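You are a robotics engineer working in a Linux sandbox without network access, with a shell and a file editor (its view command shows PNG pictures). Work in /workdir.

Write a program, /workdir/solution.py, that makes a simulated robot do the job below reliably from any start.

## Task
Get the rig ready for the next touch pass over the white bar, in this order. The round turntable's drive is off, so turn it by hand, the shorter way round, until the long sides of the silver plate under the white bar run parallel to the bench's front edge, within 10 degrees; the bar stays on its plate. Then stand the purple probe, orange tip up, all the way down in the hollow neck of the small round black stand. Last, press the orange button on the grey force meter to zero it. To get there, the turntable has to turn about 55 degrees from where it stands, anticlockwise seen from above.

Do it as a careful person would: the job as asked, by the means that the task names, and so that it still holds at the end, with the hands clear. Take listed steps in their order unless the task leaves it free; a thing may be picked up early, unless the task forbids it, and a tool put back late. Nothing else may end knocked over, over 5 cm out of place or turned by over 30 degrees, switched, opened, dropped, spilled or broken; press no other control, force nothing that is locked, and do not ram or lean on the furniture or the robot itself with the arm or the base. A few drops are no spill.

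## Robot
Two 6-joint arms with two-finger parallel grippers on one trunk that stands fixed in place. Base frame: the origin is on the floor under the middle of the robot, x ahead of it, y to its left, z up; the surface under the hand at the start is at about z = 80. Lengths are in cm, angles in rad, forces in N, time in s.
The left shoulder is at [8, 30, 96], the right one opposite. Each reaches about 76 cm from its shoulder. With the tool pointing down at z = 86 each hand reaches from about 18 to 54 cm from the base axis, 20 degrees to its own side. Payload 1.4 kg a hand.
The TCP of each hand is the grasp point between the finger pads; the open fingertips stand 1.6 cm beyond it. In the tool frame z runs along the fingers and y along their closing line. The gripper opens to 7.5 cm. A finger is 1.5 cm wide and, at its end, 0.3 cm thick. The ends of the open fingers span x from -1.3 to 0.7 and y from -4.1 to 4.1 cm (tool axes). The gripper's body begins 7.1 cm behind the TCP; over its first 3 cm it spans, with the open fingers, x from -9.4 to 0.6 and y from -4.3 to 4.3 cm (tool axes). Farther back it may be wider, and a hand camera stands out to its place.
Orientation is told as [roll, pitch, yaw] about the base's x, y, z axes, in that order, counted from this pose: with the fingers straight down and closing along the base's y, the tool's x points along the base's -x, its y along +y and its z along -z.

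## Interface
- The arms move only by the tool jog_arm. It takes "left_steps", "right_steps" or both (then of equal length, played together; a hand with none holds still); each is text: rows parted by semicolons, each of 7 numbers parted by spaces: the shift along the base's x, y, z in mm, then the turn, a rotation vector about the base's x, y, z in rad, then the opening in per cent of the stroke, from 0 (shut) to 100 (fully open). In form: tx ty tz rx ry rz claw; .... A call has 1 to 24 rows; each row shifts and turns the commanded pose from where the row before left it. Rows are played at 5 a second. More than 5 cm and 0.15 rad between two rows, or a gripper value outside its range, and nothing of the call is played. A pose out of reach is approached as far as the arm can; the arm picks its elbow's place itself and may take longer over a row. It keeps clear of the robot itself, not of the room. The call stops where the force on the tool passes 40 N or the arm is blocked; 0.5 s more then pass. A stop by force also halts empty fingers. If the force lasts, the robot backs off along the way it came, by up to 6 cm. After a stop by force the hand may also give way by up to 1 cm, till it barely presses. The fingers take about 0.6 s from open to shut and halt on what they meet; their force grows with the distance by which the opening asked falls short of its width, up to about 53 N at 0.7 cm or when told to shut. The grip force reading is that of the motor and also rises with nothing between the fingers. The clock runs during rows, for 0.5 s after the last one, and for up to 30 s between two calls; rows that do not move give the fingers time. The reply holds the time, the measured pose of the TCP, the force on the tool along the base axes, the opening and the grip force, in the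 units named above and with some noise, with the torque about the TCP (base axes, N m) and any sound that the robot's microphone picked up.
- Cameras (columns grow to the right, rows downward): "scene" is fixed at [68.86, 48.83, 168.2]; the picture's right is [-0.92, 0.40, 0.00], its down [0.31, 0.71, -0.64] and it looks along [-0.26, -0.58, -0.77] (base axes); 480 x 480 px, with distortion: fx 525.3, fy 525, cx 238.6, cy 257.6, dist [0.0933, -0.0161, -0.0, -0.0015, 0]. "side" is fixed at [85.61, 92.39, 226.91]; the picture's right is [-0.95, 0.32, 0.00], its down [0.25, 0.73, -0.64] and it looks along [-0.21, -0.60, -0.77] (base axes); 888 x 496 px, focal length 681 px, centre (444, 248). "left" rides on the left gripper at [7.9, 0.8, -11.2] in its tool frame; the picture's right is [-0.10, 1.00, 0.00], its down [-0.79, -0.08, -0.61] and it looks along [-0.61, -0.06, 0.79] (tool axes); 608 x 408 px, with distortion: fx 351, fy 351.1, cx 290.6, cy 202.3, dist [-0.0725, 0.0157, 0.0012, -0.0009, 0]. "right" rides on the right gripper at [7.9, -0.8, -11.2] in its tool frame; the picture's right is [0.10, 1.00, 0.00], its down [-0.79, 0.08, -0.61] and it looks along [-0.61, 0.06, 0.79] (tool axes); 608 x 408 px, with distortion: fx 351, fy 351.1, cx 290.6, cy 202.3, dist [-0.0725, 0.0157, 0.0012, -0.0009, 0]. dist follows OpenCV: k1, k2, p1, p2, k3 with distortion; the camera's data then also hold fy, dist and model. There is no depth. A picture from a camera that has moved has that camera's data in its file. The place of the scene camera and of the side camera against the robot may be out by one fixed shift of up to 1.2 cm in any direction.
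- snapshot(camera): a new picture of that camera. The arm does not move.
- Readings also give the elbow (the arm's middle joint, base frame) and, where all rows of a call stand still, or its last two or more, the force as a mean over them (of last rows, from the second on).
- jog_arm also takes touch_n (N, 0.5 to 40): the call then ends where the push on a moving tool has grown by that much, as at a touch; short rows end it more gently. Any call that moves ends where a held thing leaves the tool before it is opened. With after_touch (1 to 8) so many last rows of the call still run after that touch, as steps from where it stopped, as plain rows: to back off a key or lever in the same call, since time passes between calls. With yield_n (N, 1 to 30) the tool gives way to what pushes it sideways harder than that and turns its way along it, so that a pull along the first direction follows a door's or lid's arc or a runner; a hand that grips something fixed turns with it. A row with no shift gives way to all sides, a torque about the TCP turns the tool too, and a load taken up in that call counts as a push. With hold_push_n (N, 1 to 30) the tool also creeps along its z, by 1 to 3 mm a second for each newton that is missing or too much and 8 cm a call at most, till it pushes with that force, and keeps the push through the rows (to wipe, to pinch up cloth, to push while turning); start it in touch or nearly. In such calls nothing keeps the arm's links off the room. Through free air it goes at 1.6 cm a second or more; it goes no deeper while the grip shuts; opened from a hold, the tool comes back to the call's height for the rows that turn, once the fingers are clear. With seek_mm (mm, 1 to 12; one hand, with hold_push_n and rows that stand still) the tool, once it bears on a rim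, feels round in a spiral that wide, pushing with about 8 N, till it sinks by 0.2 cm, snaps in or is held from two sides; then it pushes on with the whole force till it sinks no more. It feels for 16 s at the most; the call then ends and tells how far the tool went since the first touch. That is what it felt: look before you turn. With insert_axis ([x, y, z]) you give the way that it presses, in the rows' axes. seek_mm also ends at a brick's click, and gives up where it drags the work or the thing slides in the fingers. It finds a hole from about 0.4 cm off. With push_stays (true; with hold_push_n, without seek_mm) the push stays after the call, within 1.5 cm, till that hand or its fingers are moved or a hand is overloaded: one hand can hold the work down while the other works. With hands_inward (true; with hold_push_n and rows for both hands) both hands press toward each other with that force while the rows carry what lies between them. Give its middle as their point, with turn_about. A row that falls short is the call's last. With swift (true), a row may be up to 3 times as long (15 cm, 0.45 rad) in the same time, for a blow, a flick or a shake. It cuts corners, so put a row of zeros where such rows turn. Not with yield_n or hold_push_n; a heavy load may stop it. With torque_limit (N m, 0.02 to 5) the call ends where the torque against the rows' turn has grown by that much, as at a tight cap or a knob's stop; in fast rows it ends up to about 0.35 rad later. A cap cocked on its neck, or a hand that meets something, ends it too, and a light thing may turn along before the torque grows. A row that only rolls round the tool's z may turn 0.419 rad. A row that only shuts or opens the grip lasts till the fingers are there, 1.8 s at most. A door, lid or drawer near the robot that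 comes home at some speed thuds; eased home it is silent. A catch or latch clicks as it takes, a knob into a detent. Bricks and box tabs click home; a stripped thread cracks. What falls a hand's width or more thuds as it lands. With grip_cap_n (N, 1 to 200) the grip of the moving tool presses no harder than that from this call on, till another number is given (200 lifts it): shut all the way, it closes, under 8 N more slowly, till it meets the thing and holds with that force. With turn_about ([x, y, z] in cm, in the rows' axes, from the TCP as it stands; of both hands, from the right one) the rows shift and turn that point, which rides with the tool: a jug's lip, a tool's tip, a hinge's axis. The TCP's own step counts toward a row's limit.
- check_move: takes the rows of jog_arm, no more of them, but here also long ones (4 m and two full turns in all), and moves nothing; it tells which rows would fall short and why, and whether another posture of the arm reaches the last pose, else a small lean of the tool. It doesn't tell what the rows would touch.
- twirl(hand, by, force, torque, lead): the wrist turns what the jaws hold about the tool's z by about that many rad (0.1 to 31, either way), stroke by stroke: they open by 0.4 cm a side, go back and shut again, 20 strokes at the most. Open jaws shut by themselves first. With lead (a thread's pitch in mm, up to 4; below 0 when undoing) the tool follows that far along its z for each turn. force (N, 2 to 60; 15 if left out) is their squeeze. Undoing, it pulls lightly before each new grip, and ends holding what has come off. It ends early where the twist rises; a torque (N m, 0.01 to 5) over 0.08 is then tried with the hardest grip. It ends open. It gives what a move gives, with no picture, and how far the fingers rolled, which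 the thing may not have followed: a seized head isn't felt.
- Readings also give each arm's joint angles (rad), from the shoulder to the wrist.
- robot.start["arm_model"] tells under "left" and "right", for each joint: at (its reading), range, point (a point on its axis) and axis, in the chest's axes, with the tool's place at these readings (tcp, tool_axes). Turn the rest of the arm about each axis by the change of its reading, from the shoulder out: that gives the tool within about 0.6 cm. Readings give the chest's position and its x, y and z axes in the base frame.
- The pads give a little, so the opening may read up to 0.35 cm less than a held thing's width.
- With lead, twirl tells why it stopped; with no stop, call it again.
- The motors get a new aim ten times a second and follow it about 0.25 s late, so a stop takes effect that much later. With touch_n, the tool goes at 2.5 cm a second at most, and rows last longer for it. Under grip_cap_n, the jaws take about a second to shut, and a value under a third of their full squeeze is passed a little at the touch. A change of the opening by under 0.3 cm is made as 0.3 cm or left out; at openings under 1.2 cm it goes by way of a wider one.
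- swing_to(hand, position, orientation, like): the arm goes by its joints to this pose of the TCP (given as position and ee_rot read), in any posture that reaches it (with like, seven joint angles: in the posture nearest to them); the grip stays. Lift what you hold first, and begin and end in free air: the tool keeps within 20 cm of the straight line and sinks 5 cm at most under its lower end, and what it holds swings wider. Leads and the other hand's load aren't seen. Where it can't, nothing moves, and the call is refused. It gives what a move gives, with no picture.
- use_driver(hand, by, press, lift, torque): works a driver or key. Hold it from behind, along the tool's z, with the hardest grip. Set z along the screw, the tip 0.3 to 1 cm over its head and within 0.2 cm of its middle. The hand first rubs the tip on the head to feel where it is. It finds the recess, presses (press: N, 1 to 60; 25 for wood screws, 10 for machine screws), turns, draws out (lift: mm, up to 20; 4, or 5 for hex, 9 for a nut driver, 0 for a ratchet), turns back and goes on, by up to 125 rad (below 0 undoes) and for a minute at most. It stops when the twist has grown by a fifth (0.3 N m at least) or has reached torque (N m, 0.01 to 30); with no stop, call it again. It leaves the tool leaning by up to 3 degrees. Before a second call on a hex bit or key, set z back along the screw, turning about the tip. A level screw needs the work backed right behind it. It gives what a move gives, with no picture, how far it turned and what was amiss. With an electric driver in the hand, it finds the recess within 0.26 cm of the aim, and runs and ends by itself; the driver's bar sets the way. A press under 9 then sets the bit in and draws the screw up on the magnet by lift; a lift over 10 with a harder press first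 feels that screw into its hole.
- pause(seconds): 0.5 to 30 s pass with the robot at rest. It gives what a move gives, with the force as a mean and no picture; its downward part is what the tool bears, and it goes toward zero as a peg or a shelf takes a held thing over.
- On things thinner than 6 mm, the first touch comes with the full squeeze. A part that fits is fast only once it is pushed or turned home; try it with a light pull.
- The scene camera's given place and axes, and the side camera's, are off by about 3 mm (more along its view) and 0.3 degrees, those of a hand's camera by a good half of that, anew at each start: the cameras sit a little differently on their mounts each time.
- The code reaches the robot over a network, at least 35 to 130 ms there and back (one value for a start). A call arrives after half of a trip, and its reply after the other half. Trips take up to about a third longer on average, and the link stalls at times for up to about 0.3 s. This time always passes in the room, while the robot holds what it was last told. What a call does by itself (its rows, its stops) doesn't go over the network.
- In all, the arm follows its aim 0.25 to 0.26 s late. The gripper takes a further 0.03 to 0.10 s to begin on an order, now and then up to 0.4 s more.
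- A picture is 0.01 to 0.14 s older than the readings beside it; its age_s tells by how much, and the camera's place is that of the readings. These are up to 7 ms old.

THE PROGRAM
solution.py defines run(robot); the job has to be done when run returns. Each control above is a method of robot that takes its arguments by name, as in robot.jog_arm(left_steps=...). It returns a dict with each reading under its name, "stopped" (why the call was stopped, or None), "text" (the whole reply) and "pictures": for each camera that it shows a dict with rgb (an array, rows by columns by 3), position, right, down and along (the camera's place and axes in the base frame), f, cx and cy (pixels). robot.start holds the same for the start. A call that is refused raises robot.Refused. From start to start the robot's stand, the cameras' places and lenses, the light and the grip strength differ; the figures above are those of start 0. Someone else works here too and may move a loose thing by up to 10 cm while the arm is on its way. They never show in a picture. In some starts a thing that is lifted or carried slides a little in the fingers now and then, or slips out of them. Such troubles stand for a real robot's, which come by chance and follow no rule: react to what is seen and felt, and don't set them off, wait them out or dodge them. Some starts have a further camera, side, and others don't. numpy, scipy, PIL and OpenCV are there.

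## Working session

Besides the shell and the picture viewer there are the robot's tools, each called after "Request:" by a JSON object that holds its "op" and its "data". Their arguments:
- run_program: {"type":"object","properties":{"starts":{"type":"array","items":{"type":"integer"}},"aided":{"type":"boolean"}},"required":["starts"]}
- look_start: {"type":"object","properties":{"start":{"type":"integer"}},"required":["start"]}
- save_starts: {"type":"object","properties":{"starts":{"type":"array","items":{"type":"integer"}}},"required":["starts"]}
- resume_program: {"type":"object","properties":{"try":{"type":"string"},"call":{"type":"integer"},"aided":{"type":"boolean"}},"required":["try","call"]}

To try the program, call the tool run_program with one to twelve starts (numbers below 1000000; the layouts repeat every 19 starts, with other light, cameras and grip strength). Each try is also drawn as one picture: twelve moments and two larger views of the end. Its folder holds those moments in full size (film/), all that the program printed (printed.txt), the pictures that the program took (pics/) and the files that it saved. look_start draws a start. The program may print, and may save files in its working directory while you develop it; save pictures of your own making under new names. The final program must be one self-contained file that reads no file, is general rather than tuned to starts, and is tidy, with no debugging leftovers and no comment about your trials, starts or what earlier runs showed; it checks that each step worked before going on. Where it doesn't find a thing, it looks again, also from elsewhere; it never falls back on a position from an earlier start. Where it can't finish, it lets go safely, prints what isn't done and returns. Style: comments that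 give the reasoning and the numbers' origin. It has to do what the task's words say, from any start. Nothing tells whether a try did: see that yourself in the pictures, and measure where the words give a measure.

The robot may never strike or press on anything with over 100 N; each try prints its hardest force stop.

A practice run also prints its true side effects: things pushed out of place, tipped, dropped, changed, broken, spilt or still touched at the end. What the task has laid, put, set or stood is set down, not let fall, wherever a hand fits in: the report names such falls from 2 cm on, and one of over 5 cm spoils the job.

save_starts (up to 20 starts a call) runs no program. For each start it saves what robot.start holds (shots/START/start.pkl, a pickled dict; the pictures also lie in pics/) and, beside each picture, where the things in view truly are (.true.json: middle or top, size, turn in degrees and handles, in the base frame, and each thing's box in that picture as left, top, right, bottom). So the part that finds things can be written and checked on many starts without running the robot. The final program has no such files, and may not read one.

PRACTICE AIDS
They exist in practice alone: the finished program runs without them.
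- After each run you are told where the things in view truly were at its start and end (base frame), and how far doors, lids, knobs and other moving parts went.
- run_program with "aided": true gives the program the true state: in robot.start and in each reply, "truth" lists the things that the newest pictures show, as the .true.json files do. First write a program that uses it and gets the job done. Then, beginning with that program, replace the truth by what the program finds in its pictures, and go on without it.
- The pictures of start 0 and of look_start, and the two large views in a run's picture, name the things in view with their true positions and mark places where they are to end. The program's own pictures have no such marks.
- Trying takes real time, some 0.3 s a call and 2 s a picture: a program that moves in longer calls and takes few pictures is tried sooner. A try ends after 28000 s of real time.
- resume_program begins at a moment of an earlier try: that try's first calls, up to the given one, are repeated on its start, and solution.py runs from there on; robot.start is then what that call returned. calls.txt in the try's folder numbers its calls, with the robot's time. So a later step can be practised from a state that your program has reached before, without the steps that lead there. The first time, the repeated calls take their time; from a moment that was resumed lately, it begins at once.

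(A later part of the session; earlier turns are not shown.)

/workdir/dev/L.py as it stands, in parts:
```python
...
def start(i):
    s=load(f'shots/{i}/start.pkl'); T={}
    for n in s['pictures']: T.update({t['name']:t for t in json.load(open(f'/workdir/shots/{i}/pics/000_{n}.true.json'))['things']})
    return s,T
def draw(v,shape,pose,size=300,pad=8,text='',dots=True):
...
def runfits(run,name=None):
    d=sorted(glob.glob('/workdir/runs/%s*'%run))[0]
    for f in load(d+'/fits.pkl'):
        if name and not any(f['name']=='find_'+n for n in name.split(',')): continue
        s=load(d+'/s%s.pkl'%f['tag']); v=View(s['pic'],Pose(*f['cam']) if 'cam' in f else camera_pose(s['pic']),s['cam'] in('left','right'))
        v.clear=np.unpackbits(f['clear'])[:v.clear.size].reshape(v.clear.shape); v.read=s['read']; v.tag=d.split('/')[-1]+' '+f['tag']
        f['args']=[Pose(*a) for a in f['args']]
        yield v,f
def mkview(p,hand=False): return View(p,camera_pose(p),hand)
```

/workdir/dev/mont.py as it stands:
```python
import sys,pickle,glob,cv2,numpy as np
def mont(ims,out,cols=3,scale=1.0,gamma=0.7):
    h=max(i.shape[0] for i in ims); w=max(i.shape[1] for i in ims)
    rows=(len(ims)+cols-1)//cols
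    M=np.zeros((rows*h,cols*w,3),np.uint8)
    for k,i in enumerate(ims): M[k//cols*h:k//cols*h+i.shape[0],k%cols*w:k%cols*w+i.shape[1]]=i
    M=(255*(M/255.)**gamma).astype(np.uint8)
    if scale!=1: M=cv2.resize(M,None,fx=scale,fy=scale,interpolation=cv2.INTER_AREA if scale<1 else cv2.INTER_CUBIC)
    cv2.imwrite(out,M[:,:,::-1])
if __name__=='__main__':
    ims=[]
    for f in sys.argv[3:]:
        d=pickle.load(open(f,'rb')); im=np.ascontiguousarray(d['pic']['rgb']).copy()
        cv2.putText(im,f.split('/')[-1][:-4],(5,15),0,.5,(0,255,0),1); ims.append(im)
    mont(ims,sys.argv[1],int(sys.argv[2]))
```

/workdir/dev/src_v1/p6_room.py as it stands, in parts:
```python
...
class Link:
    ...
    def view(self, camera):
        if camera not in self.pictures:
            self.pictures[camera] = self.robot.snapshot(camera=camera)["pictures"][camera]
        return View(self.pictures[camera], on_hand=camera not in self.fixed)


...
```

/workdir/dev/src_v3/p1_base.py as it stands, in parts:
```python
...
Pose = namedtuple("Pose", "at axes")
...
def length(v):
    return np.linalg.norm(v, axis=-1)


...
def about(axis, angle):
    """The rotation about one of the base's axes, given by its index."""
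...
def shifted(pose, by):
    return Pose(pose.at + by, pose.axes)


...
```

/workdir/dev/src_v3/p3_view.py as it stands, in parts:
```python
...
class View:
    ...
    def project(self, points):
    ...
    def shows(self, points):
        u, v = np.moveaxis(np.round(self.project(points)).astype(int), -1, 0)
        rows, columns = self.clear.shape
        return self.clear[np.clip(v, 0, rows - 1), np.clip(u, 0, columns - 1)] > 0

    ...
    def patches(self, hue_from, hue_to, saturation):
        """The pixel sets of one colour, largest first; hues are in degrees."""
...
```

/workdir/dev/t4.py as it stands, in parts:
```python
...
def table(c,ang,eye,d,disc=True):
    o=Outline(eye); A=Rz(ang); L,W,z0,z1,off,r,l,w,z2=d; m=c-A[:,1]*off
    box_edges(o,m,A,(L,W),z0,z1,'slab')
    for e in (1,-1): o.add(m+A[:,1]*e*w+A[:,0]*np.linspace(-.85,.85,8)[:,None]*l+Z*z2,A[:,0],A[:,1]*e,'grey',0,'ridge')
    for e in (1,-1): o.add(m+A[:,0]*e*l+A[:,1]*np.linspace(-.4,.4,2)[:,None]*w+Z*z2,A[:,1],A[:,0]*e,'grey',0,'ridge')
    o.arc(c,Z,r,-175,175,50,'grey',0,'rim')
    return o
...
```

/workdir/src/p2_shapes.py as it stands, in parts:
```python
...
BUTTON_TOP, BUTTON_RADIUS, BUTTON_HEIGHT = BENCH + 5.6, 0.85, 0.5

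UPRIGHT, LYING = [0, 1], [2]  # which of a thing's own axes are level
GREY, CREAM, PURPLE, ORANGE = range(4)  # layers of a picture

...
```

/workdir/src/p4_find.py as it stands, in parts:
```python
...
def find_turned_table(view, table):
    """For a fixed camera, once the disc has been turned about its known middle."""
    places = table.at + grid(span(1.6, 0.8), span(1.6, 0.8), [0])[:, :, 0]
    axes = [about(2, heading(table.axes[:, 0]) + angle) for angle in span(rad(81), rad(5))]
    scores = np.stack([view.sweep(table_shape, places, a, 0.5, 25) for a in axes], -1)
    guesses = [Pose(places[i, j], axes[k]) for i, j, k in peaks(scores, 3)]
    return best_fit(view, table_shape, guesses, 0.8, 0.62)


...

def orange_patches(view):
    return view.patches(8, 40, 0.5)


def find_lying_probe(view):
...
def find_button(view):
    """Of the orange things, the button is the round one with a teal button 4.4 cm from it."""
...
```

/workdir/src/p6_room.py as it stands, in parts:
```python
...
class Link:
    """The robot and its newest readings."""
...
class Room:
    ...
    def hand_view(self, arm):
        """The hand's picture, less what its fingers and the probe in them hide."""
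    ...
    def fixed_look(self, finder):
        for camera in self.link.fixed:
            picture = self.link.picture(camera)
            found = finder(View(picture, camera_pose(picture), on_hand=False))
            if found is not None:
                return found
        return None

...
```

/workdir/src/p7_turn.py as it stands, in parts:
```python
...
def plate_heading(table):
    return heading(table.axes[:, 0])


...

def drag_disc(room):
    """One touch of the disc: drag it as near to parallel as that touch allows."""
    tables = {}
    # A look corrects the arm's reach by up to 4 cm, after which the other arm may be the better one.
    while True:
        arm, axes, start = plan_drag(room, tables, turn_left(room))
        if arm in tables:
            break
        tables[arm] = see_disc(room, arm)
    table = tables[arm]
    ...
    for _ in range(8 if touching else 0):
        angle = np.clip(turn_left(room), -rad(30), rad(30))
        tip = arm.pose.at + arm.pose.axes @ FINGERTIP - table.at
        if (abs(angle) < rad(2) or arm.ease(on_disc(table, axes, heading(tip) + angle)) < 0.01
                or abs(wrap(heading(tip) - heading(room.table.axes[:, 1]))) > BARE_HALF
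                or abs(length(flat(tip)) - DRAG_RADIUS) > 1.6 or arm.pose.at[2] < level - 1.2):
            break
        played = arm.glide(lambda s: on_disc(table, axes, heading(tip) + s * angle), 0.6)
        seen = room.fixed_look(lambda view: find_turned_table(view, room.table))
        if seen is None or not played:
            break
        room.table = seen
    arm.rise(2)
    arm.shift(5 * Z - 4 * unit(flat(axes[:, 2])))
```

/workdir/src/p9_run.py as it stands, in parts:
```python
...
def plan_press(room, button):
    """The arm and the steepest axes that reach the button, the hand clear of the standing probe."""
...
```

```bash
cd /workdir; cat src/p9_run.py src/harness.py src/x/noside.py; tail -n +81 runs/035_start131/log.txt | cut -c1-190 | tail -n 50
```

```text
# ---------------------------------------------------------------- step 3: the meter

def plan_press(room, button):
    """The arm and the steepest axes that reach the button, the hand clear of the standing probe."""
    options = []
    for arm, lean, skew in itertools.product(room.arms, rad(np.arange(35, 66, 5)), span(rad(31), rad(15))):
        axes = tool_axes(heading(button.at - arm.base) + skew, lean)
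        pose = placed(axes, FINGERTIP, button.at)
        ease = arm.ease(shifted(pose, -2 * Z), shifted(pose, 7 * Z), backed(pose, HOVER))
        if ease > 0.01 and room.clearance(arm, arm.joints(shifted(pose, 5 * Z)), 0, ("bench", "other")) > 1.5:
            options.append((min(ease, 0.35) - 0.5 * lean - 0.1 * abs(skew), arm, axes))
    if not options:
        raise Failed("the orange button is out of reach")
    return max(options, key=lambda option: option[0])[1:]


def zero_meter(room):
    spots = [flat(room.table.at) + np.array([-14, y, BUTTON_TOP]) for y in (-30, -42, -20, 30)]  # beside the turntable
    for _ in range(4):
        button = room.locate("orange button", find_button, spots, 26)
        arm, axes = plan_press(room, button)
        room.travel(arm, backed(placed(axes, FINGERTIP, button.at), HOVER))
        arm.grip(0)
        # Its neighbours are 4.4 cm away: press only what the hand has seen from close by.
        button = find_button_near(room.hand_view(arm), button)
        if button is None:
            continue
        arm.settle(backed(placed(axes, FINGERTIP, button.at), CLOSE), 0.5, 2)
        button = find_button_near(room.hand_view(arm), button)
        clicks = room.link.clicks
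        if button is not None:
            goal = placed(axes, FINGERTIP, button.at)
            arm.settle(shifted(goal, 1.5 * Z), 0.25, 3)
            arm.lower(goal, 1.8, 2.5, 0.5)  # 1.8 cm behind is about 6 N, twice what the button's spring takes
        arm.rise(7)
        if room.link.clicks > clicks:
            return
    raise Failed("the orange button did not click")


# ---------------------------------------------------------------- the job

def confirm(room):
    """The later steps passed close by the work of the earlier ones, so look at it once more."""
    for arm in room.arms:
        room.park(arm)
    if measure_table(room) > rad(10):
        raise Failed("the plate is no longer parallel to the front edge")
    if not probe_is_home(room, min(room.arms, key=lambda arm: length(room.stand.at - arm.base))):
        raise Failed("the probe is no longer seen in its stand")


STEPS = [("turn the turntable", turn_table), ("stand the probe", stand_probe),
         ("zero the meter", zero_meter), ("confirm that all still holds", confirm)]


def run(robot):
    room = Room(robot)
    for index, (_, step) in enumerate(STEPS):
        try:
            step(room)
        except Exception as reason:  # whatever it is, the hands still have to let go and draw back
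            # The steps have to come in order, so the later ones stay undone too.
            print(f"Not done: {', '.join(name for name, _ in STEPS[index:])} ({reason}).")
            break
    else:
        print("Done: plate parallel to the front edge, probe in its stand, meter zeroed.")
    for arm in room.arms:
        try:
            if arm.held is not None:
                lay_down(room, arm)
            room.park(arm)
        except (Failed, robot.Refused) as reason:
            print(f"The {arm.name} hand could not be drawn back ({reason}).")


# ======== DEV HARNESS ========
import pickle as _pk, time as _tm, traceback as _tb, sys as _sys
np.set_printoptions(precision=2, suppress=True, linewidth=200)
_LOG = open('log.txt', 'w'); _S = dict(n=0, truth=None, fits=[], room=None, t=0)
def _say(*a): print(*a, file=_LOG, flush=True)
def _tr(where):
    t = {x['name']: x for x in (_S['truth'] or [])}; o = ''
    if 'turntable' in t and 'drag' in where: o += ' ang %.1f' % t['turntable']['now']
    if 'drag' not in where and 'zero' not in where:
        if 'touch probe' in t and 'rubber tip' in t:
            c = np.array(t['touch probe']['centre']); d = unit(np.array(t['rubber tip']['centre']) - c); o += ' butt %s tilt %s dir %.0f' % (c - 6.4 * d, t['touch probe']['tilt'], np.degrees(heading(d)))
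        if 'probe stand' in t: o += ' st %s' % t['probe stand']['centre'][:2]
    if 'tare button' in t and t['tare button']['now'] > .01: o += ' BTN %.2f' % t['tare button']['now']
    return o
_note = Link.note
def _note2(self, reading): self.reading = reading; _S['truth'] = reading.get('truth'); _note(self, reading)
Link.note = _note2
_jog = Link.jog
def _jog2(self, hand, rows):
    r = _jog(self, hand, rows); d = self.reading; _S['n'] += 1
    tot = np.sum([[float(v) for v in x.split()] for x in rows], 0)
    st = [f.name for f in _tb.extract_stack()[:-1] if f.name not in ('play', 'glide', 'line', 'shift', '_jog2', '<genexpr>', 'swing')][-2:]
    arm = _S['room'].arms[hand == 'right']
    t = {x['name']: x for x in (_S['truth'] or [])}
    if ('enter' in st or 'seat' in st) and arm.held is not None and all(k in t for k in ('touch probe', 'rubber tip', 'probe stand')):
        F = about(2, heading(arm.pose.axes[:, 2])); c = np.array(t['touch probe']['centre']); b = c - 6.4 * unit(np.array(t['rubber tip']['centre']) - c)
        _say('%3d t%.0f %s %-12s cmd%s est%s true%s tilt %s%s' % (_S['n'], d['t'], hand[0], '.'.join(st), tot[:3] / 10 @ F, (compose(arm.pose, arm.held).at - _S['room'].stand.at - STAND_TOP * Z) @ F, (b - np.r_[t['probe stand']['centre'][:2], 85.5]) @ F, t['touch probe']['tilt'], ' STOP ' + r if r else ''))
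        return r
    _say('%3d t%.0f %s %-20s n%-2d d%s -> %s w%.1f%s%s%s' % (_S['n'], d['t'], hand[0], '.'.join(st), len(rows), tot[:3] / 10, arm.pose.at, d[hand + '_width'], _tr('.'.join(st)), ' HEARD ' + str(d['heard']) if 'heard' in d else '', ' STOP ' + r if r else ''))
    return r
Link.jog = _jog2
_picture = Link.picture
def _picture2(self, camera):
    new = camera not in self.pictures; p = _picture(self, camera); _S['n'] += new
    if 'tag' not in p:
        p['tag'] = '%03d_%s' % (_S['n'], camera); _pk.dump(dict(pic=p, cam=camera, read={k: x for k, x in self.reading.items() if k not in ('pictures', 'text')}), open('s%s.pkl' % p['tag'], 'wb'))
    return p
Link.picture = _picture2
_vinit = View.__init__
def _vinit2(self, picture, camera, on_hand): _vinit(self, picture, camera, on_hand); self.tag = picture.get('tag')
View.__init__ = _vinit2
_rinit = Room.__init__
def _rinit2(self, robot): _S['room'] = self; _rinit(self, robot)
Room.__init__ = _rinit2
_learn = Arm.learn
def _learn2(self, thing, level):
    r = _learn(self, thing, level); _say('    learn %s off %s -> %s' % (self.name[0], np.degrees(self.offsets[3:]).round(1), r.at)); return r
Arm.learn = _learn2
_fit = View.fit
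def _fit2(self, shape, guess, slack, reach):
    m = _fit(self, shape, guess, slack, reach); _S['fits'].append((shape.__name__, m)); return m
View.fit = _fit2
_ALL = []
def _wrap(name):
    f = globals()[name]
    def g(view, *a):
        _S['fits'] = []; t = _tm.time(); r = f(view, *a); last = _S['fits'][-1][0] if _S['fits'] else None
        fits = sorted([x for x in _S['fits'] if x[0] == last], key=lambda x: -x[1].hits); other = max([x[1] for x in _S['fits'] if x[0] != last], key=lambda m: m.hits, default=None)
        d = r if not isinstance(r, Pose) else '%s z%s x%.1f' % (r.at, r.axes[:, 2], np.degrees(heading(r.axes[:, 0])))
        _say('    %s %s: %s [%s]%s %.1fs' % (name, view.tag, d, ' '.join('%d/%d' % (m.hits, m.seen) for _, m in fits[:2]), ' stand %s %d/%d' % (other.pose.at, other.hits, other.seen) if other else '', _tm.time() - t))
        _ALL.append(dict(name=name, tag=view.tag, cam=(view.eye, view.axes), args=[tuple(x) for x in a], clear=np.packbits(view.clear), ok=r is not None, best=(fits[0][0], tuple(fits[0][1].pose), fits[0][1][1:]) if fits else None)); _pk.dump(_ALL, open('fits.pkl', 'wb'))
        return r
    globals()[name] = g
for _n in [n for n in list(globals()) if n.startswith('find_')]: _wrap(_n)
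_linit = Link.__init__
def _linit2(self, robot): _linit(self, robot); self.fixed = ['scene']
Link.__init__ = _linit2
    learn r off [ 0.9 -1.2  0.2] -> [45.13 -5.06 80.39]
 69 t100 r enter.settle cmd[ 4.81 -7.86 -1.23] est[1.9  0.21 3.36] true[1.56 0.18 3.33] tilt 30
 70 t100 r enter.settle cmd[ 0.19 -0.15 -0.46] est[2.03 0.18 3.13] true[1.66 0.16 3.13] tilt 30
    find_held_probe 071_right: [-5.43 -0.16  5.88] z[ 0.75  0.   -0.66] x-0.0 [55/61] 0.0s
    find_mouth 071_right: None [22/34 7/23] 0.2s
 72 t102 r enter.settle cmd[-2.69 -0.31 -0.25] est[-0.37 -0.39  2.7 ] true[-0.47 -0.32  2.64] tilt 30
 73 t103 r enter.settle cmd[-0.45  0.4   0.2 ] est[-0.99  0.41  1.91] true[-1.    0.43  1.86] tilt 30
 74 t104 r enter.lower  cmd[ 0.15 -0.37 -0.45] est[-0.92  0.22  1.9 ] true[-1.02  0.32  1.86] tilt 30
 75 t104 r enter.lower  cmd[ 0.07 -0.19 -0.45] est[-0.82 -0.07  1.93] true[-1.   -0.12  1.97] tilt 30
 76 t105 r enter.lower  cmd[-0.03  0.07 -0.45] est[-0.68 -0.32  1.65] true[-0.94 -0.45  1.68] tilt 30
 77 t106 r enter.lower  cmd[-0.16  0.31 -0.45] est[-0.9   0.16  0.52] true[-1.02  0.11  0.44] tilt 30
 78 t107 r enter.lower  cmd[ 0.05 -0.14 -0.45] est[-0.86 -0.01  0.27] true[-0.98 -0.02  0.27] tilt 30
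 79 t108 r enter.lower  cmd[ 0.01  0.01 -0.45] est[-0.57 -0.01  0.1 ] true[-0.71 -0.07  0.13] tilt 29
 80 t108 r enter.lower  cmd[-0.28  0.01 -0.45] est[-0.37 -0.03 -0.11] true[-0.34 -0.03 -0.16] tilt 28
 81 t109 r enter.lower  cmd[-0.48  0.02 -0.45] est[-0.42 -0.   -0.69] true[-0.24  0.05 -0.7 ] tilt 27
 82 t110 r enter.lower  cmd[-0.44 -0.01 -0.45] est[-0.47 -0.06 -0.77] true[-0.28 -0.05 -0.74] tilt 27
 83 t111 r enter.lower  cmd[-0.38  0.05 -0.45] est[-0.54 -0.07 -0.86] true[-0.33  0.07 -0.76] tilt 26
 84 t112 r enter.lower  cmd[-0.31  0.05 -0.45] est[-0.54 -0.07 -0.91] true[-0.35  0.06 -0.79] tilt 25
 85 t114 r stand_probe.enter cmd[ 1.31  0.04 -0.2 ] est[-0.23  0.04 -0.91] true[-0.26 -0.05 -0.79] tilt 25
 86 t117 r stand_probe.enter cmd[-4.61 -0.03 -0.48] est[-1.18  0.08 -2.97] true[-0.21 -0.06 -2.7 ] tilt 2
 87 t118 r stand_probe.seat cmd[ 0.06 -0.06 -0.5 ] est[ 0.    0.07 -3.48] true[-0.22 -0.06 -3.2 ] tilt 2
    find_held_probe 088_right: [-4.97 -0.15  6.24] z[ 0.72  0.   -0.69] x0.0 [43/61 35/61] 0.6s
    find_neck 088_right: [45.08 -6.02 79.96] z[-0. -0.  1.] x-0.2 [25/27 2/33] 0.1s
 89 t120 r seat.lower   cmd[-0.53 -0.17 -0.7 ] est[ 0.28  0.15 -4.11] true[-0.2   0.04 -3.9 ] tilt 1
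 90 t120 r seat.lower   cmd[-0.28 -0.15 -0.7 ] est[-0.02  0.02 -4.84] true[-0.02 -0.1  -4.7 ] tilt 1
 91 t121 r seat.lower   cmd[ 0.02 -0.02 -0.7 ] est[-0.01  0.   -4.88] true[-0.02 -0.1  -4.7 ] tilt 1
 92 t122 r seat.lower   cmd[ 0.01 -0.   -0.7 ] est[ 0.08 -0.03 -4.93] true[ 0.08 -0.12 -4.69] tilt 3
 93 t123 r release.relax        n1  d[ 0.04 -0.04  0.9 ] -> [45.8  -7.7  88.87] w1.5 butt [45.3  -6.4  80.91] tilt 3 dir -72 st [45.2, -6.5]
 94 t125 r release.grip         n4  d[0. 0. 0.] -> [45.71 -7.58 88.9 ] w4.5 butt [45.3 -6.5 80.8] tilt 0 dir 0 st [45.2, -6.5]
 95 t127 r stand_probe.release  n5  d[ 1.02 -5.44  1.44] -> [ 46.93 -13.42  89.88] w4.5 butt [45.3 -6.5 80.8] tilt 0 dir 0 st [45.2, -6.5]
 96 t128 r rise.relax           n1  d[ 0.02 -0.02  0.39] -> [ 47.05 -13.46  90.17] w4.5 butt [45.3 -6.5 80.8] tilt 0 dir 0 st [45.2, -6.5]
 97 t129 r release.rise         n3  d[0.   0.   2.71] -> [ 46.94 -13.55  91.84] w4.5 butt [45.3 -6.5 80.8] tilt 0 dir 0 st [45.2, -6.5]
 98 t130 r release.rise         n2  d[0.   0.   1.03] -> [ 46.97 -13.53  92.99] w4.5 butt [45.3 -6.5 80.8] tilt 0 dir 0 st [45.2, -6.5]
    find_seated_probe 099_right: [44.93 -6.47 80.88] z[ 0.02 -0.01  1.  ] x-0.3 [42/46] stand [44.94 -6.71 80.06] 171/213 0.2s
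    find_button 100_scene: None [] 0.0s
101 t134 r locate.park          n17 d[-12.67 -29.45   4.84] -> [ 34.41 -42.97  98.61] w4.5
    find_button 102_scene: None [] 0.0s
103 t138 r face.travel          n13 d[19.51 18.03 -1.54] -> [ 54.05 -25.26  97.42] w4.5 butt [45.3 -6.5 80.8] tilt 0 dir 0 st [45.2, -6.5]
    find_button 104_right: [ 62.8  -26.68  85.37] z[-0.06  0.    1.  ] x0.0 [30/30 29/30] 0.1s
    learn r off [ 4.1 -0.7  0.4] -> [ 62.07 -26.75  84.39]
    find_button 104_right: [ 61.68 -26.76  84.79] z[-0.02  0.    1.  ] x0.0 [30/30 29/30] 0.1s
    learn r off [ 5.2 -0.4  0.5] -> [ 61.43 -26.74  84.47]
105 t141 r run.park             n13 d[-20.2  -18.8    1.12] -> [ 33.86 -43.07  97.83] w4.5
```

```bash
cd /workdir; grep -v "lower\|relax\|rise" runs/035_start100/log.txt | cut -c1-150 | head -110; cat dev/show.py; cat dev/u2.py; cat dev/L.py
```

```text
    find_table 000_scene: None [30/65 27/63] 5.1s
  1 t5 l locate.park          n10 d[-5.76 13.05  9.48] -> [34.15 42.92 97.68] w7.5 butt [45.  20.  80.8] tilt 90 dir 180
  2 t8 r locate.park          n10 d[ -5.76 -13.01   9.54] -> [ 34.3  -43.1   97.88] w7.5 butt [45.  20.  80.8] tilt 90 dir 180
    find_table 003_scene: None [28/63 26/67] 2.5s
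  4 t15 l face.travel          n20 d[ 22.82 -35.08   6.94] -> [ 56.84   8.07 105.31] w7.5 st [45.0, 0.0]
    find_table 005_left: [75.65  9.25 91.51] z[-0.03 -0.    1.  ] x33.4 [58/67 58/67] 36.2s
    learn l off [ 1.4 -0.5 -0.5] -> [75.34  9.43 90.58]
    find_stand 006_scene: [44.46  1.15 79.91] z[0. 0. 1.] x0.0 [56/72 28/72] 1.9s
    find_front_edge 006_scene: 1.579522973054868 [] 0.3s
  7 t50 l face.travel          n6  d[ 3.12  5.85 -2.25] -> [ 59.86  13.66 102.28] w7.5 st [45.0, 0.0]
    find_table_near 008_left: [75.31  9.71 90.63] z[ 0.   -0.01  1.  ] x34.1 [66/77 26/57] 0.6s
    learn l off [ 1.  -0.7 -0.7] -> [75.31  9.6  90.83]
  9 t53 l drag_disc.travel     n7  d[ 7.13  3.81 -4.12] -> [67.07 17.4  99.1 ] w7.5 ang 35.0
 10 t55 l drag_disc.grip       n4  d[0. 0. 0.] -> [67.03 17.42 98.85] w0.0 ang 35.0
 11 t56 l drag_disc.settle     n4  d[ 2.84 -0.84 -3.67] -> [69.67 16.83 94.83] w0.0 ang 35.0
 21 t66 l turn_table.drag_disc n11 d[-2.89 -2.99  0.01] -> [67.53 14.03 92.18] w0.0 ang 56.2
    find_turned_table 022_scene: None [11/76 10/76] 0.5s
 26 t71 l turn_table.drag_disc n5  d[-3.83  1.14  5.  ] -> [63.86 14.6  99.36] w0.0 ang 56.8
    find_turned_table 027_scene: None [12/75 11/76] 0.4s
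    find_table 027_scene: None [28/63 27/67] 2.1s
 28 t78 l locate.park          n19 d[-29.92  28.64  -1.65] -> [33.89 43.02 98.42] w0.0 butt [45.  20.  80.8] tilt 90 dir 180
    find_table 029_scene: None [28/63 26/67] 2.4s
 30 t86 l face.travel          n20 d[ 23.25 -35.39   6.39] -> [ 56.6    7.99 105.16] w0.0 st [45.0, 0.0]
    find_table 031_left: [75.13  9.35 90.82] z[0.   0.01 1.  ] x54.2 [53/64 41/75] 38.9s
    learn l off [ 1.1 -0.4 -0.4] -> [75.22  9.49 90.84]
 32 t117 l face.travel          n6  d[ 3.23  6.12 -2.25] -> [ 59.93  13.7  103.03] w0.0 st [45.0, 0.0]
    find_table_near 033_left: [75.37  9.8  90.67] z[-0.   -0.01  1.  ] x55.2 [59/70 21/56] 0.4s
    learn l off [ 1.  -0.8 -0.8] -> [75.31  9.66 90.76]
 34 t120 l drag_disc.travel     n6  d[ 6.02  2.81 -4.82] -> [65.88 16.61 98.35] w0.0 ang 56.8
 35 t121 l drag_disc.grip       n4  d[0. 0. 0.] -> [65.88 16.61 98.34] w0.0 ang 56.8
 36 t123 l drag_disc.settle     n4  d[ 2.95 -0.95 -3.13] -> [68.59 15.93 94.82] w0.0 ang 56.8
 45 t132 l turn_table.drag_disc n11 d[-2.22 -3.52  0.01] -> [67.16 12.7  92.34] w0.0 ang 77.9
    find_turned_table 046_scene: None [16/76 15/76] 0.4s
 50 t137 l turn_table.drag_disc n5  d[-3.84  1.13  5.  ] -> [63.29 13.21 99.32] w0.0 ang 78.9
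    find_turned_table 051_scene: None [21/77 19/76] 0.5s
    find_table 051_scene: None [28/63 26/76] 2.4s
 52 t145 l locate.park          n20 d[-29.39  30.04  -1.57] -> [34.1  42.93 98.44] w0.0 butt [45.  20.  80.8] tilt 90 dir 180
    find_table 053_scene: None [28/63 26/68] 2.2s
 54 t152 l face.travel          n20 d[ 23.06 -35.29   6.36] -> [ 56.3    8.25 104.97] w0.0 st [45.0, 0.0]
    find_table 055_left: [75.15  9.24 90.81] z[0.   0.01 1.  ] x76.9 [56/67 47/79] 39.6s
    learn l off [ 1.1 -0.4 -0.5] -> [75.23  9.36 90.82]
 56 t184 l face.travel          n6  d[ 3.54  5.78 -2.08] -> [ 59.97  13.47 103.37] w0.0 st [45.0, 0.0]
    find_table_near 057_left: [75.24  9.85 90.77] z[ 0.01 -0.    1.  ] x77.5 [57/71 32/54] 0.5s
    learn l off [ 0.7 -0.5 -0.5] -> [75.27  9.76 91.  ]
 58 t187 l drag_disc.travel     n6  d[ 4.48  1.24 -5.02] -> [64.42 14.78 98.65] w0.0 ang 78.9
 59 t188 l drag_disc.grip       n4  d[0. 0. 0.] -> [64.41 14.79 98.65] w0.0 ang 78.9
 60 t190 l drag_disc.settle     n4  d[ 2.92 -0.99 -3.19] -> [67.15 14.   94.84] w0.0 ang 78.9
 61 t190 l drag_disc.settle     n1  d[ 0.16 -0.2   0.62] -> [67.63 13.71 95.36] w0.0 ang 78.9
 70 t198 l turn_table.drag_disc n5  d[-0.71 -1.76  0.  ] -> [67.42 13.14 92.5 ] w0.0 ang 80.4
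    find_turned_table 071_scene: None [16/76 11/70] 0.5s
 75 t203 l turn_table.drag_disc n5  d[-3.83  1.15  5.  ] -> [63.49 13.2  99.28] w0.0 ang 81.0
    find_turned_table 076_scene: None [15/76 12/69] 0.5s
    find_table 076_scene: None [28/76 28/63] 2.1s
 77 t211 l locate.park          n20 d[-29.55  29.96  -1.46] -> [34.03 42.97 98.44] w0.0 butt [45.  20.  80.8] tilt 90 dir 180
    find_table 078_scene: None [28/63 27/60] 3.0s
 79 t219 l face.travel          n20 d[ 23.05 -35.27   6.3 ] -> [ 56.61   8.21 105.11] w0.0 st [45.0, 0.0]
    find_table 080_left: [75.28  9.28 91.05] z[-0.01  0.    1.  ] x79.3 [57/66 56/66] 52.4s
    learn l off [ 1.1 -0.5 -0.5] -> [75.24  9.37 90.82]
 81 t250 l face.travel          n6  d[ 3.24  5.8  -2.12] -> [ 59.82  13.54 102.65] w0.0 st [45.0, 0.0]
    find_table_near 082_left: [75.23  9.81 90.79] z[ 0.01 -0.01  1.  ] x79.8 [57/75 21/57] 0.4s
    learn l off [ 0.6 -0.6 -0.6] -> [75.26  9.7  91.07]
 83 t253 l drag_disc.travel     n5  d[ 4.81  1.37 -4.25] -> [64.58 14.79 99.01] w0.0 ang 81.0
 84 t254 l drag_disc.grip       n4  d[0. 0. 0.] -> [64.57 14.8  99.01] w0.0 ang 81.0
 85 t256 l drag_disc.settle     n4  d[ 2.91 -0.75 -3.49] -> [67.3  14.17 95.09] w0.0 ang 81.0
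 94 t263 l turn_table.drag_disc n4  d[-0.68 -1.42  0.  ] -> [67.63 13.4  92.5 ] w0.0 ang 82.3
    find_turned_table 095_scene: None [22/77 17/76] 0.3s
 98 t268 l turn_table.drag_disc n5  d[-3.84  1.12  5.  ] -> [63.96 13.79 98.66] w0.0 ang 82.9
    find_turned_table 099_scene: None [27/77 15/76] 0.4s
    find_table 099_scene: None [28/63 27/68] 2.1s
100 t275 l locate.park          n20 d[-30.07  29.35  -0.81] -> [33.65 42.81 98.34] w0.0 butt [45.  20.  80.8] tilt 90 dir 180
    find_table 101_scene: None [28/63 26/59] 2.1s
102 t282 l face.travel          n20 d[ 23.48 -35.07   6.38] -> [ 56.5    8.37 104.76] w0.0 st [45.0, 0.0]
    find_table 103_left: [75.25  9.25 91.07] z[-0.01  0.01  1.  ] x81.1 [59/70 59/70] 41.3s
    learn l off [ 1.  -0.5 -0.5] -> [75.24  9.38 90.85]
104 t313 l face.travel          n5  d[ 3.36  5.63 -1.74] -> [ 59.99  13.58 103.5 ] w0.0 st [45.0, 0.0]
    find_table_near 105_left: [75.25  9.89 90.85] z[ 0. -0.  1.] x81.6 [58/73 27/57] 0.5s
    learn l off [ 0.8 -0.6 -0.6] -> [75.26  9.84 90.97]
106 t316 l drag_disc.travel     n6  d[ 4.46  1.25 -5.1 ] -> [64.48 14.56 98.51] w0.0 ang 82.9
107 t318 l drag_disc.grip       n4  d[0. 0. 0.] -> [64.46 14.57 98.37] w0.0 ang 82.9
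108 t319 l drag_disc.settle     n4  d[ 2.9  -0.61 -2.95] -> [67.16 13.98 95.2 ] w0.0 ang 82.9
119 t328 l turn_table.drag_disc n4  d[-0.56 -1.19  0.  ] -> [67.46 13.45 92.35] w0.0 ang 83.2
    find_turned_table 120_scene: None [21/76 15/76] 0.5s
124 t333 l turn_table.drag_disc n5  d[-3.84  1.12  5.  ] -> [63.58 14.19 98.4 ] w0.0 ang 83.5
    find_turned_table 125_scene: None [27/77 15/76] 0.5s
    find_table 125_scene: None [28/63 26/68] 2.6s
126 t341 l locate.park          n19 d[-29.65  29.    -0.6 ] -> [34.09 42.93 98.78] w0.0 butt [45.  20.  80.8] tilt 90 dir 180
    find_table 127_scene: None [28/67 28/63] 2.8s
128 t349 l face.travel          n20 d[ 23.   -35.25   5.98] -> [ 56.53   7.88 104.93] w0.0 st [45.0, 0.0]
    find_table 129_left: [75.19  9.32 91.02] z[-0.  0.  1.] x81.7 [58/69 58/69] 44.1s
    learn l off [ 0.9 -0.5 -0.5] -> [75.21  9.37 90.98]
130 t381 l face.travel          n6  d[ 3.33  6.14 -1.89] -> [ 59.77  13.8  103.04] w0.0 st [45.0, 0.0]
    find_table_near 131_left: [75.21  9.82 90.94] z[ 0.01 -0.    1.  ] x82.4 [57/75 31/59] 0.8s
    learn l off [ 0.5 -0.6 -0.6] -> [75.23  9.74 91.15]
132 t383 l drag_disc.travel     n5  d[ 4.63  0.87 -4.53] -> [64.44 14.55 99.01] w0.0 ang 83.5
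133 t385 l drag_disc.grip       n4  d[0. 0. 0.] -> [64.44 14.56 98.98] w0.0 ang 83.5
134 t386 l drag_disc.settle     n4  d[ 2.85 -0.76 -3.38] -> [67.03 14.04 95.14] w0.0 ang 83.5
135 t387 l drag_disc.settle     n1  d[ 0.28 -0.25  0.48] -> [67.64 13.71 95.92] w0.0 ang 83.5
146 t396 l turn_table.drag_disc n3  d[-0.51 -1.12  0.  ] -> [67.41 13.38 92.49] w0.0 ang 83.8
    find_turned_table 147_scene: None [24/77 20/76] 0.4s
152 t402 l turn_table.drag_disc n5  d[-3.84  1.12  5.  ] -> [63.41 13.94 99.38] w0.0 ang 84.7
    find_turned_table 153_scene: None [26/77 21/76] 0.4s
    find_table 153_scene: None [28/63 26/76] 2.4s
154 t409 l locate.park          n19 d[-29.5   29.18  -1.52] -> [34.03 42.81 98.36] w0.0 butt [45.  20.  80.8] tilt 90 dir 180
    find_table 155_scene: None [28/63 25/76] 3.4s
156 t418 l face.travel          n20 d[ 23.07 -35.05   6.35] -> [ 56.43   8.05 104.94] w0.0 st [45.0, 0.0]
    find_table 157_left: [75.25  9.27 91.14] z[-0.  0.  1.] x83.0 [60/70 59/70] 46.7s
    learn l off [ 0.8 -0.4 -0.5] -> [75.24  9.37 90.98]
158 t452 l run.park             n20 d[-22.58  35.13  -7.03] -> [34.51 42.94 97.51] w0.0 butt [45.  20.  80.8] tilt 90 dir 180
from L import *
size=int(sys.argv[3]) if len(sys.argv)>3 else 400
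ims=[draw(v,globals()[f['best'][0]],Pose(*f['best'][1]),size,text=v.tag+' %d/%d'%f['best'][2][:2]) for r in sys.argv[1].split(',') for v,f in runfits(r,sys.argv[2]) if f['best']]
mont(ims,'/workdir/v/a.png',min(len(ims),1600//size),gamma=.7)
from L import *
import os
from multiprocessing import Pool
def case(i):
    s,T=start(i); out=[]
    piv=np.array(T['turntable']['pivot']); o=piv-[80,0,91]
    for n in ('scene',):
        if n not in s['pictures']: continue
        v=mkview(s['pictures'][n]); r={}
        for k,f,p in (('table',find_table,piv),('stand',find_stand,o+[50,-10,80]),('probe',find_lying_probe,o+[50,10,80.8]),('button',find_button,o+[67.5,-31.3,85.6])):
            m=f(v); r[k]=None if m is None else (length(m.at-p), deg(wrap(heading(m.axes[:,0])-rad(35))) if k=='table' else 0)
        e=find_front_edge(v); r['edge']=None if e is None else deg(e)-90
        out.append((i,n,r))
    return out
if __name__=='__main__':
    a,b=map(int,sys.argv[1:3])
    with Pool(2) as p: res=sum(p.map(case,range(a,b)),[])
    for k in ('table','stand','probe','button'):
        ok=[r[k] for i,n,r in res if r[k]]
        print(k,'found %d/%d'%(len(ok),len(res)),'max err %.1f'%max(x[0] for x in ok if x[0]<3),'WRONG',[(i,n,round(r[k][0])) for i,n,r in res if r[k] and r[k][0]>=3],'none in scene',[i for i,n,r in res if n=='scene' and not r[k]])
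    print('angle',np.percentile([r['table'][1] for i,n,r in res if r['table']],[0,10,50,90,100]))
    print('edge',sorted(round(r['edge'],1) for i,n,r in res if r['edge'] is not None and abs(r['edge'])>1.1),sum(r['edge'] is None for i,n,r in res))
# loads the src parts plus dev helpers
import glob as _g, pickle, json, sys, time
for _f in sorted(_g.glob('/workdir/src/p*.py')): exec(compile(open(_f).read(),_f,'exec'),globals())
from mont import mont
import glob
np.set_printoptions(precision=2,suppress=True,linewidth=170)
deg=np.degrees
def load(f): return pickle.load(open(sorted(glob.glob(f if f[0]=='/' else '/workdir/'+f))[0],'rb'))
def start(i):
    s=load(f'shots/{i}/start.pkl'); T={}
    for n in s['pictures']: T.update({t['name']:t for t in json.load(open(f'/workdir/shots/{i}/pics/000_{n}.true.json'))['things']})
    return s,T
def draw(v,shape,pose,size=300,pad=8,text='',dots=True):
    P,N,l,s=v.edges(shape,pose); uv=v.project(P); off,st=v.nearest_edges(P,N,l,s,2); seen=v.shows(P)
    u=uv[seen] if seen.any() else uv
    lo,hi=u.min(0)-pad,u.max(0)+pad; k=(hi-lo).max()/size; o=(lo+hi)/2-k*size/2
    im=cv2.warpAffine(np.clip(v.rgb,0,255).astype(np.uint8),np.array([[k,0,o[0]],[0,k,o[1]]]),(size,size),flags=cv2.WARP_INVERSE_MAP|cv2.INTER_CUBIC)
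    if dots:
      for p,a,b,c in zip((uv-o)/k,off,st,seen):
        if np.abs(p).max()<5000: cv2.circle(im,tuple(np.round(p).astype(int)),1,(0,0,255) if not c else (0,255,0) if abs(a)<1 and b>4.8 else (255,0,0),-1)
    cv2.putText(im,text,(3,12),0,.42,(0,255,255),1); return im
def fit_dims(items,shape,names,rounds=8,widths=(3,2)):
    "items: [view,pose,slack]; names: (global name, index or None)"
    G=globals()
    def get(): return np.array([G[n] if i is None else G[n][i] for n,i in names],float)
    def put(x):
        for (n,i),a in zip(names,x):
            if i is None: G[n]=a
            else: t=list(G[n]); t[i]=a; G[n]=tuple(t)
    for r in range(rounds):
        x=get(); H=np.eye(len(x))*10; g=np.zeros(len(x))
        for it in items:
            v,guess,slack=it[:3]; pose=it[3] if len(it)>3 else guess
            pose=Pose(pose.at,pose.axes); m=v.fit(shape,pose,slack,.05); pose=m.pose; it[3:]=[pose,m]
            P,N,l,s=v.edges(shape,pose); off,st=v.nearest_edges(P,N,l,s,widths[0]); sl=N/np.sum(N*N,-1,keepdims=True)
            w=np.clip((st-3)/6,0,1)*v.shows(P)/(1+(off/1.2)**2)**2
            D=[]
            for e in np.eye(len(x))*1e-3: put(x+e); D.append(np.sum((v.edges(shape,pose)[0]-P)*sl,1)/1e-3)
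            put(x); D=np.array(D).T; J=np.c_[sl,np.cross(P-pose.at,sl)]
            A=J.T@(w[:,None]*J)+np.diag(np.array(slack,float)**-2); B=J.T@(w[:,None]*D)
            H+=D.T@(w[:,None]*D)-B.T@np.linalg.solve(A,B); g+=D.T@(w*off)-B.T@np.linalg.solve(A,J.T@(w*off))
        put(x+np.linalg.solve(H,g))
    print([(n,i,round(float(a),2)) for (n,i),a in zip(names,get())])
def real(E): return [a[length(E[1])>0] for a in E]
def ms(m): return '%d/%d/%d'%m[1:4]
def runfits(run,name=None):
    d=sorted(glob.glob('/workdir/runs/%s*'%run))[0]
    for f in load(d+'/fits.pkl'):
        if name and not any(f['name']=='find_'+n for n in name.split(',')): continue
        s=load(d+'/s%s.pkl'%f['tag']); v=View(s['pic'],Pose(*f['cam']) if 'cam' in f else camera_pose(s['pic']),s['cam'] in('left','right'))
        v.clear=np.unpackbits(f['clear'])[:v.clear.size].reshape(v.clear.shape); v.read=s['read']; v.tag=d.split('/')[-1]+' '+f['tag']
        f['args']=[Pose(*a) for a in f['args']]
        yield v,f
def mkview(p,hand=False): return View(p,camera_pose(p),hand)
```

```bash
cd /workdir/dev; cat > u22.py <<'E'
from L import *
ims=[]
for i in (100,131):
    s,T=start(i); im=np.asarray(s['pictures']['scene']['rgb']); ims.append(cv2.resize(im,None,fx=1.6,fy=1.6,interpolation=cv2.INTER_CUBIC))
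cv2.imwrite('/workdir/v/a.png',np.hstack(ims)[...,::-1])
E
python u22.py
```

```text
(no output)
```

View /workdir/v/a.png

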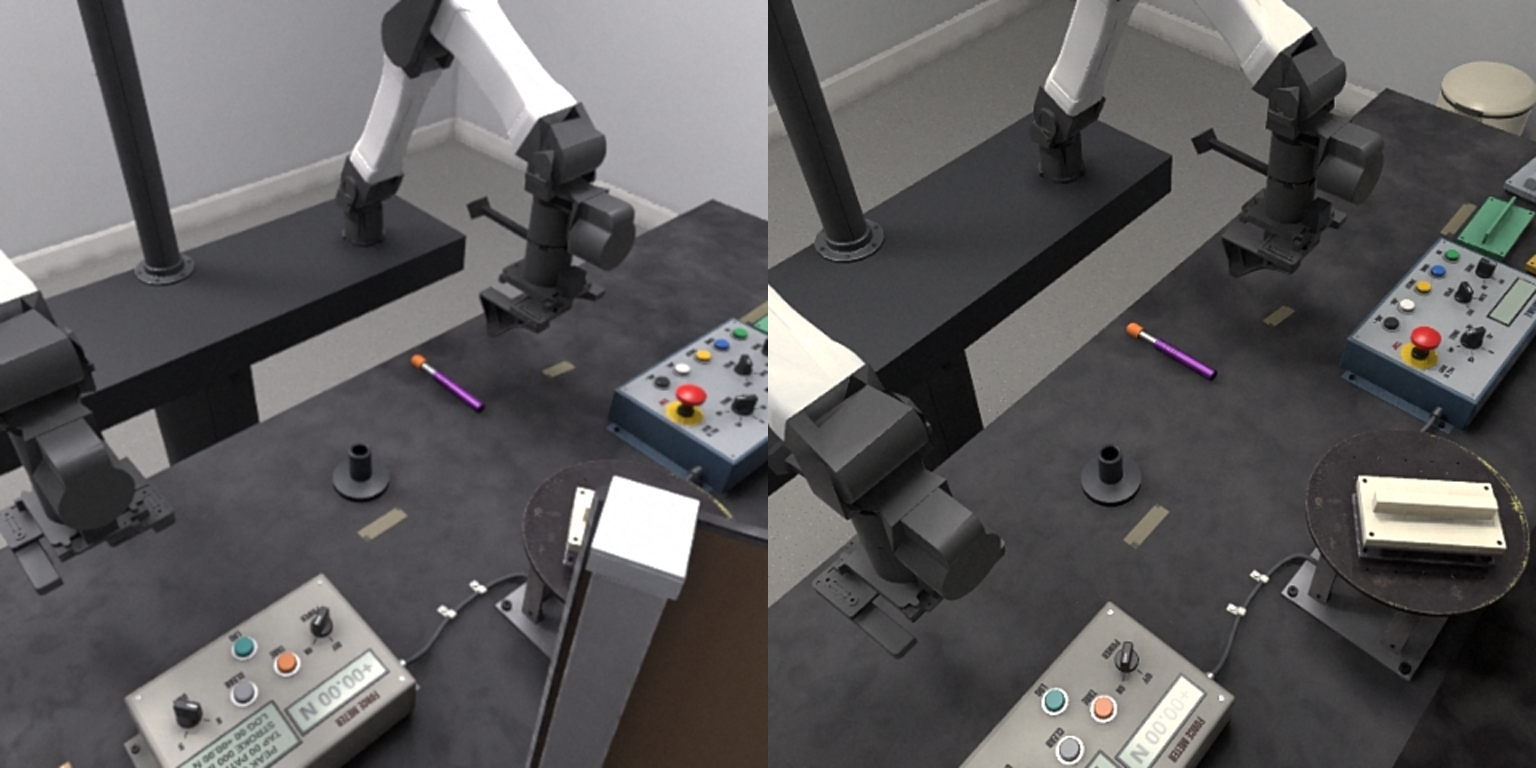

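```bash
cd /workdir/dev; cat > u23.py <<'E'
from L import *
# saturation of the button top and of the tape, per start
out=[]
for i in range(100,140):
    s,T=start(i); piv=np.array(T['turntable']['pivot']); o=piv-[80,0,91]
    for n in ('scene','side'):
        v=mkview(s['pictures'][n]); p=o+[67.5,-31.3,85.6]
        if not v.shows(p): continue
        u=np.round(v.project(p)).astype(int); hsv=cv2.cvtColor(v.rgb,cv2.COLOR_RGB2HSV)[max(u[1]-12,0):u[1]+13,max(u[0]-12,0):u[0]+13].reshape(-1,3)
        rb=(v.rgb[...,0]-v.rgb[...,2])[max(u[1]-12,0):u[1]+13,max(u[0]-12,0):u[0]+13].ravel(); k=np.argsort(-rb)[:12]
        out.append((round(float(np.median(hsv[k,1])),2),round(float(np.median(hsv[k,0]))),i,n))
print(sorted(out)[:20]); print(min(x[1] for x in out),max(x[1] for x in out))
E
python u23.py
```

```text
[(0.31, 18, 116, 'side'), (0.41, 17, 123, 'scene'), (0.43, 18, 131, 'scene'), (0.48, 16, 119, 'scene'), (0.5, 20, 133, 'side'), (0.5, 24, 134, 'side'), (0.51, 18, 136, 'side'), (0.52, 19, 127, 'side'), (0.53, 21, 115, 'scene'), (0.55, 20, 100, 'scene'), (0.55, 25, 137, 'side'), (0.56, 20, 139, 'side'), (0.57, 23, 119, 'side'), (0.57, 24, 126, 'side'), (0.59, 20, 121, 'side'), (0.59, 24, 135, 'scene'), (0.61, 26, 106, 'scene'), (0.64, 23, 113, 'scene'), (0.64, 25, 139, 'scene'), (0.64, 27, 132, 'scene')]
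16 29
```

```bash
cd /workdir; cp -r src dev/src_v4; python - <<'E'
import re
def sub(f,a,b):
    s=open(f).read(); assert s.count(a)==1,(f,a,s.count(a)); open(f,'w').write(s.replace(a,b))
sub('src/p4_find.py','''def orange_patches(view):
    return view.patches(8, 40, 0.5)
''','''def orange_patches(view):
    """Glare can wash orange out to a saturation of 0.3; tape and yellow parts have hues over 40."""
    return view.patches(8, 36, 0.28)
''')
sub('src/p2_shapes.py','''UPRIGHT, LYING = [0, 1], [2]  # which of a thing's own axes are level
''','''UPRIGHT, LYING, TINY = [0, 1], [2], []  # which of a thing's own axes can be seen to be level
''')
sub('src/p9_run.py','find_button, spots, 26)','find_button, spots, 26, TINY)')
sub('src/p9_run.py','''        arm, axes = plan_press(room, button)
''','''        button = shifted(button, (BUTTON_TOP - button.at[2]) * Z)  # so small a thing's distance is uncertain
        arm, axes = plan_press(room, button)
''')
sub('src/p7_turn.py','''        seen = room.fixed_look(lambda view: find_turned_table(view, room.table))
        if seen is None or not played:
            break
        room.table = seen
''','''        if not (follow_plate(room, arm, table) and played):
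            break
''')
sub('src/p7_turn.py','''def drag_disc(room):
''','''def follow_plate(room, arm, table):
    """Note the plate's turn in mid-stroke, by a fixed camera or else by the dragging hand's own."""
    seen = room.fixed_look(lambda view: find_turned_table(view, room.table))
    if seen is None:
        near = find_turned_table(room.hand_view(arm), Pose(table.at, room.table.axes))
        seen = near and Pose(room.table.at, about(2, plate_heading(near)))
    room.table = seen or room.table
    return seen is not None


def drag_disc(room):
''')
sub('src/p4_find.py','"""For a fixed camera, once the disc has been turned about its known middle."""','"""Once the disc has been turned about its known middle."""')
E
cat > src/x/nofixed.py <<'E'
_linit = Link.__init__
def _linit2(self, robot): _linit(self, robot); self.fixed = []
Link.__init__ = _linit2
E
cd dev; cat > u24.py <<'E'
from L import *
from multiprocessing import Pool
def case(r):
    out=[]
    for v,f in runfits(r,'lying_probe,button,button_near'):
        m=globals()[f['name']](v,*f['args'])
        if (m is not None)!=f['ok'] or (m is not None and length(m.at-f['best'][1][0])>.6): out.append((v.tag,f['name'],f['ok'],None if m is None else m.at,f['best'] and f['best'][1][0]))
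        else: out.append(None)
    return out
if __name__=='__main__':
    rs=[d.split('/')[-1] for k in ('028','031','032','035') for d in glob.glob('/workdir/runs/%s_*'%k)]
    with Pool(2) as p: res=sum(p.map(case,rs),[])
    print(len(res)); [print(x) for x in res if x]
E
python u24.py; cat > u25.py <<'E'
from L import *
bad=[];n=0
for i in list(range(100,140)):
    s,T=start(i); piv=np.array(T['turntable']['pivot']); o=piv-[80,0,91]
    for c in ('scene','side'):
        v=mkview(s['pictures'][c])
        for f,p in ((find_lying_probe,o+[50,10,80.8]),(find_button,o+[67.5,-31.3,85.6])):
            m=f(v); n+=1
            if m is None or length(m.at-p)>2.6: bad.append((i,c,f.__name__[5:],None if m is None else m.at-p))
print(n,bad)
E
python u25.py
```

```text
145
('035_start134 088_scene', 'find_button', True, array([115.75, -76.12,  85.44]), array([ 62.36, -21.29,  85.56]))
('035_start131 100_scene', 'find_button', False, array([ 61.55, -26.15,  85.44]), None)
('035_start131 102_scene', 'find_button', False, array([ 61.55, -26.15,  85.43]), None)
160 [(100, 'side', 'lying_probe', None), (102, 'scene', 'lying_probe', None), (105, 'scene', 'lying_probe', None), (105, 'side', 'button', array([ 58.  , -57.36,  -0.1 ])), (106, 'scene', 'lying_probe', None), (110, 'side', 'lying_probe', None), (113, 'side', 'lying_probe', None), (114, 'side', 'lying_probe', None), (115, 'side', 'lying_probe', None), (117, 'scene', 'lying_probe', None), (120, 'scene', 'lying_probe', None), (120, 'side', 'button', None), (121, 'scene', 'lying_probe', None), (123, 'side', 'lying_probe', None), (124, 'scene', 'lying_probe', None), (124, 'side', 'button', None), (127, 'scene', 'lying_probe', None), (127, 'side', 'button', None), (130, 'scene', 'lying_probe', None), (136, 'scene', 'lying_probe',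 None), (137, 'side', 'lying_probe', None), (138, 'side', 'button', array([ 53.32, -55.52,  -0.2 ])), (139, 'scene', 'lying_probe', None)]
```

```bash
cd /workdir/dev; sed -i 's/^bad=\[\];n=0/bad=[];n=0\nif len(sys.argv)>1:\n    def orange_patches(view): return view.patches(8,40,.5)/' u25.py; python u25.py old; cat > u22.py <<'E'
from L import *
ims=[]
for i in (105,138):
    s,T=start(i); v=mkview(s['pictures']['side']); ims.append(draw(v,button_shape,find_button(v),400,40))
for v,f in runfits('035_start134','button'): ims.append(draw(v,button_shape,find_button(v),400,40)); break
mont(ims,'/workdir/v/a.png',3)
E
python u22.py
```

```text
160 [(100, 'side', 'lying_probe', None), (102, 'scene', 'lying_probe', None), (105, 'scene', 'lying_probe', None), (105, 'side', 'button', array([ 58.  , -57.36,  -0.1 ])), (106, 'scene', 'lying_probe', None), (110, 'side', 'lying_probe', None), (113, 'side', 'lying_probe', None), (114, 'side', 'lying_probe', None), (115, 'side', 'lying_probe', None), (117, 'scene', 'lying_probe', None), (120, 'scene', 'lying_probe', None), (120, 'side', 'button', None), (121, 'scene', 'lying_probe', None), (123, 'side', 'lying_probe', None), (124, 'scene', 'lying_probe', None), (124, 'side', 'button', None), (127, 'scene', 'lying_probe', None), (127, 'side', 'button', None), (130, 'scene', 'lying_probe', None), (136, 'scene', 'lying_probe', None), (137, 'side', 'lying_probe', None), (138, 'side', 'button', array([ 53.32, -55.52,  -0.2 ])), (139, 'scene', 'lying_probe', None)]
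```

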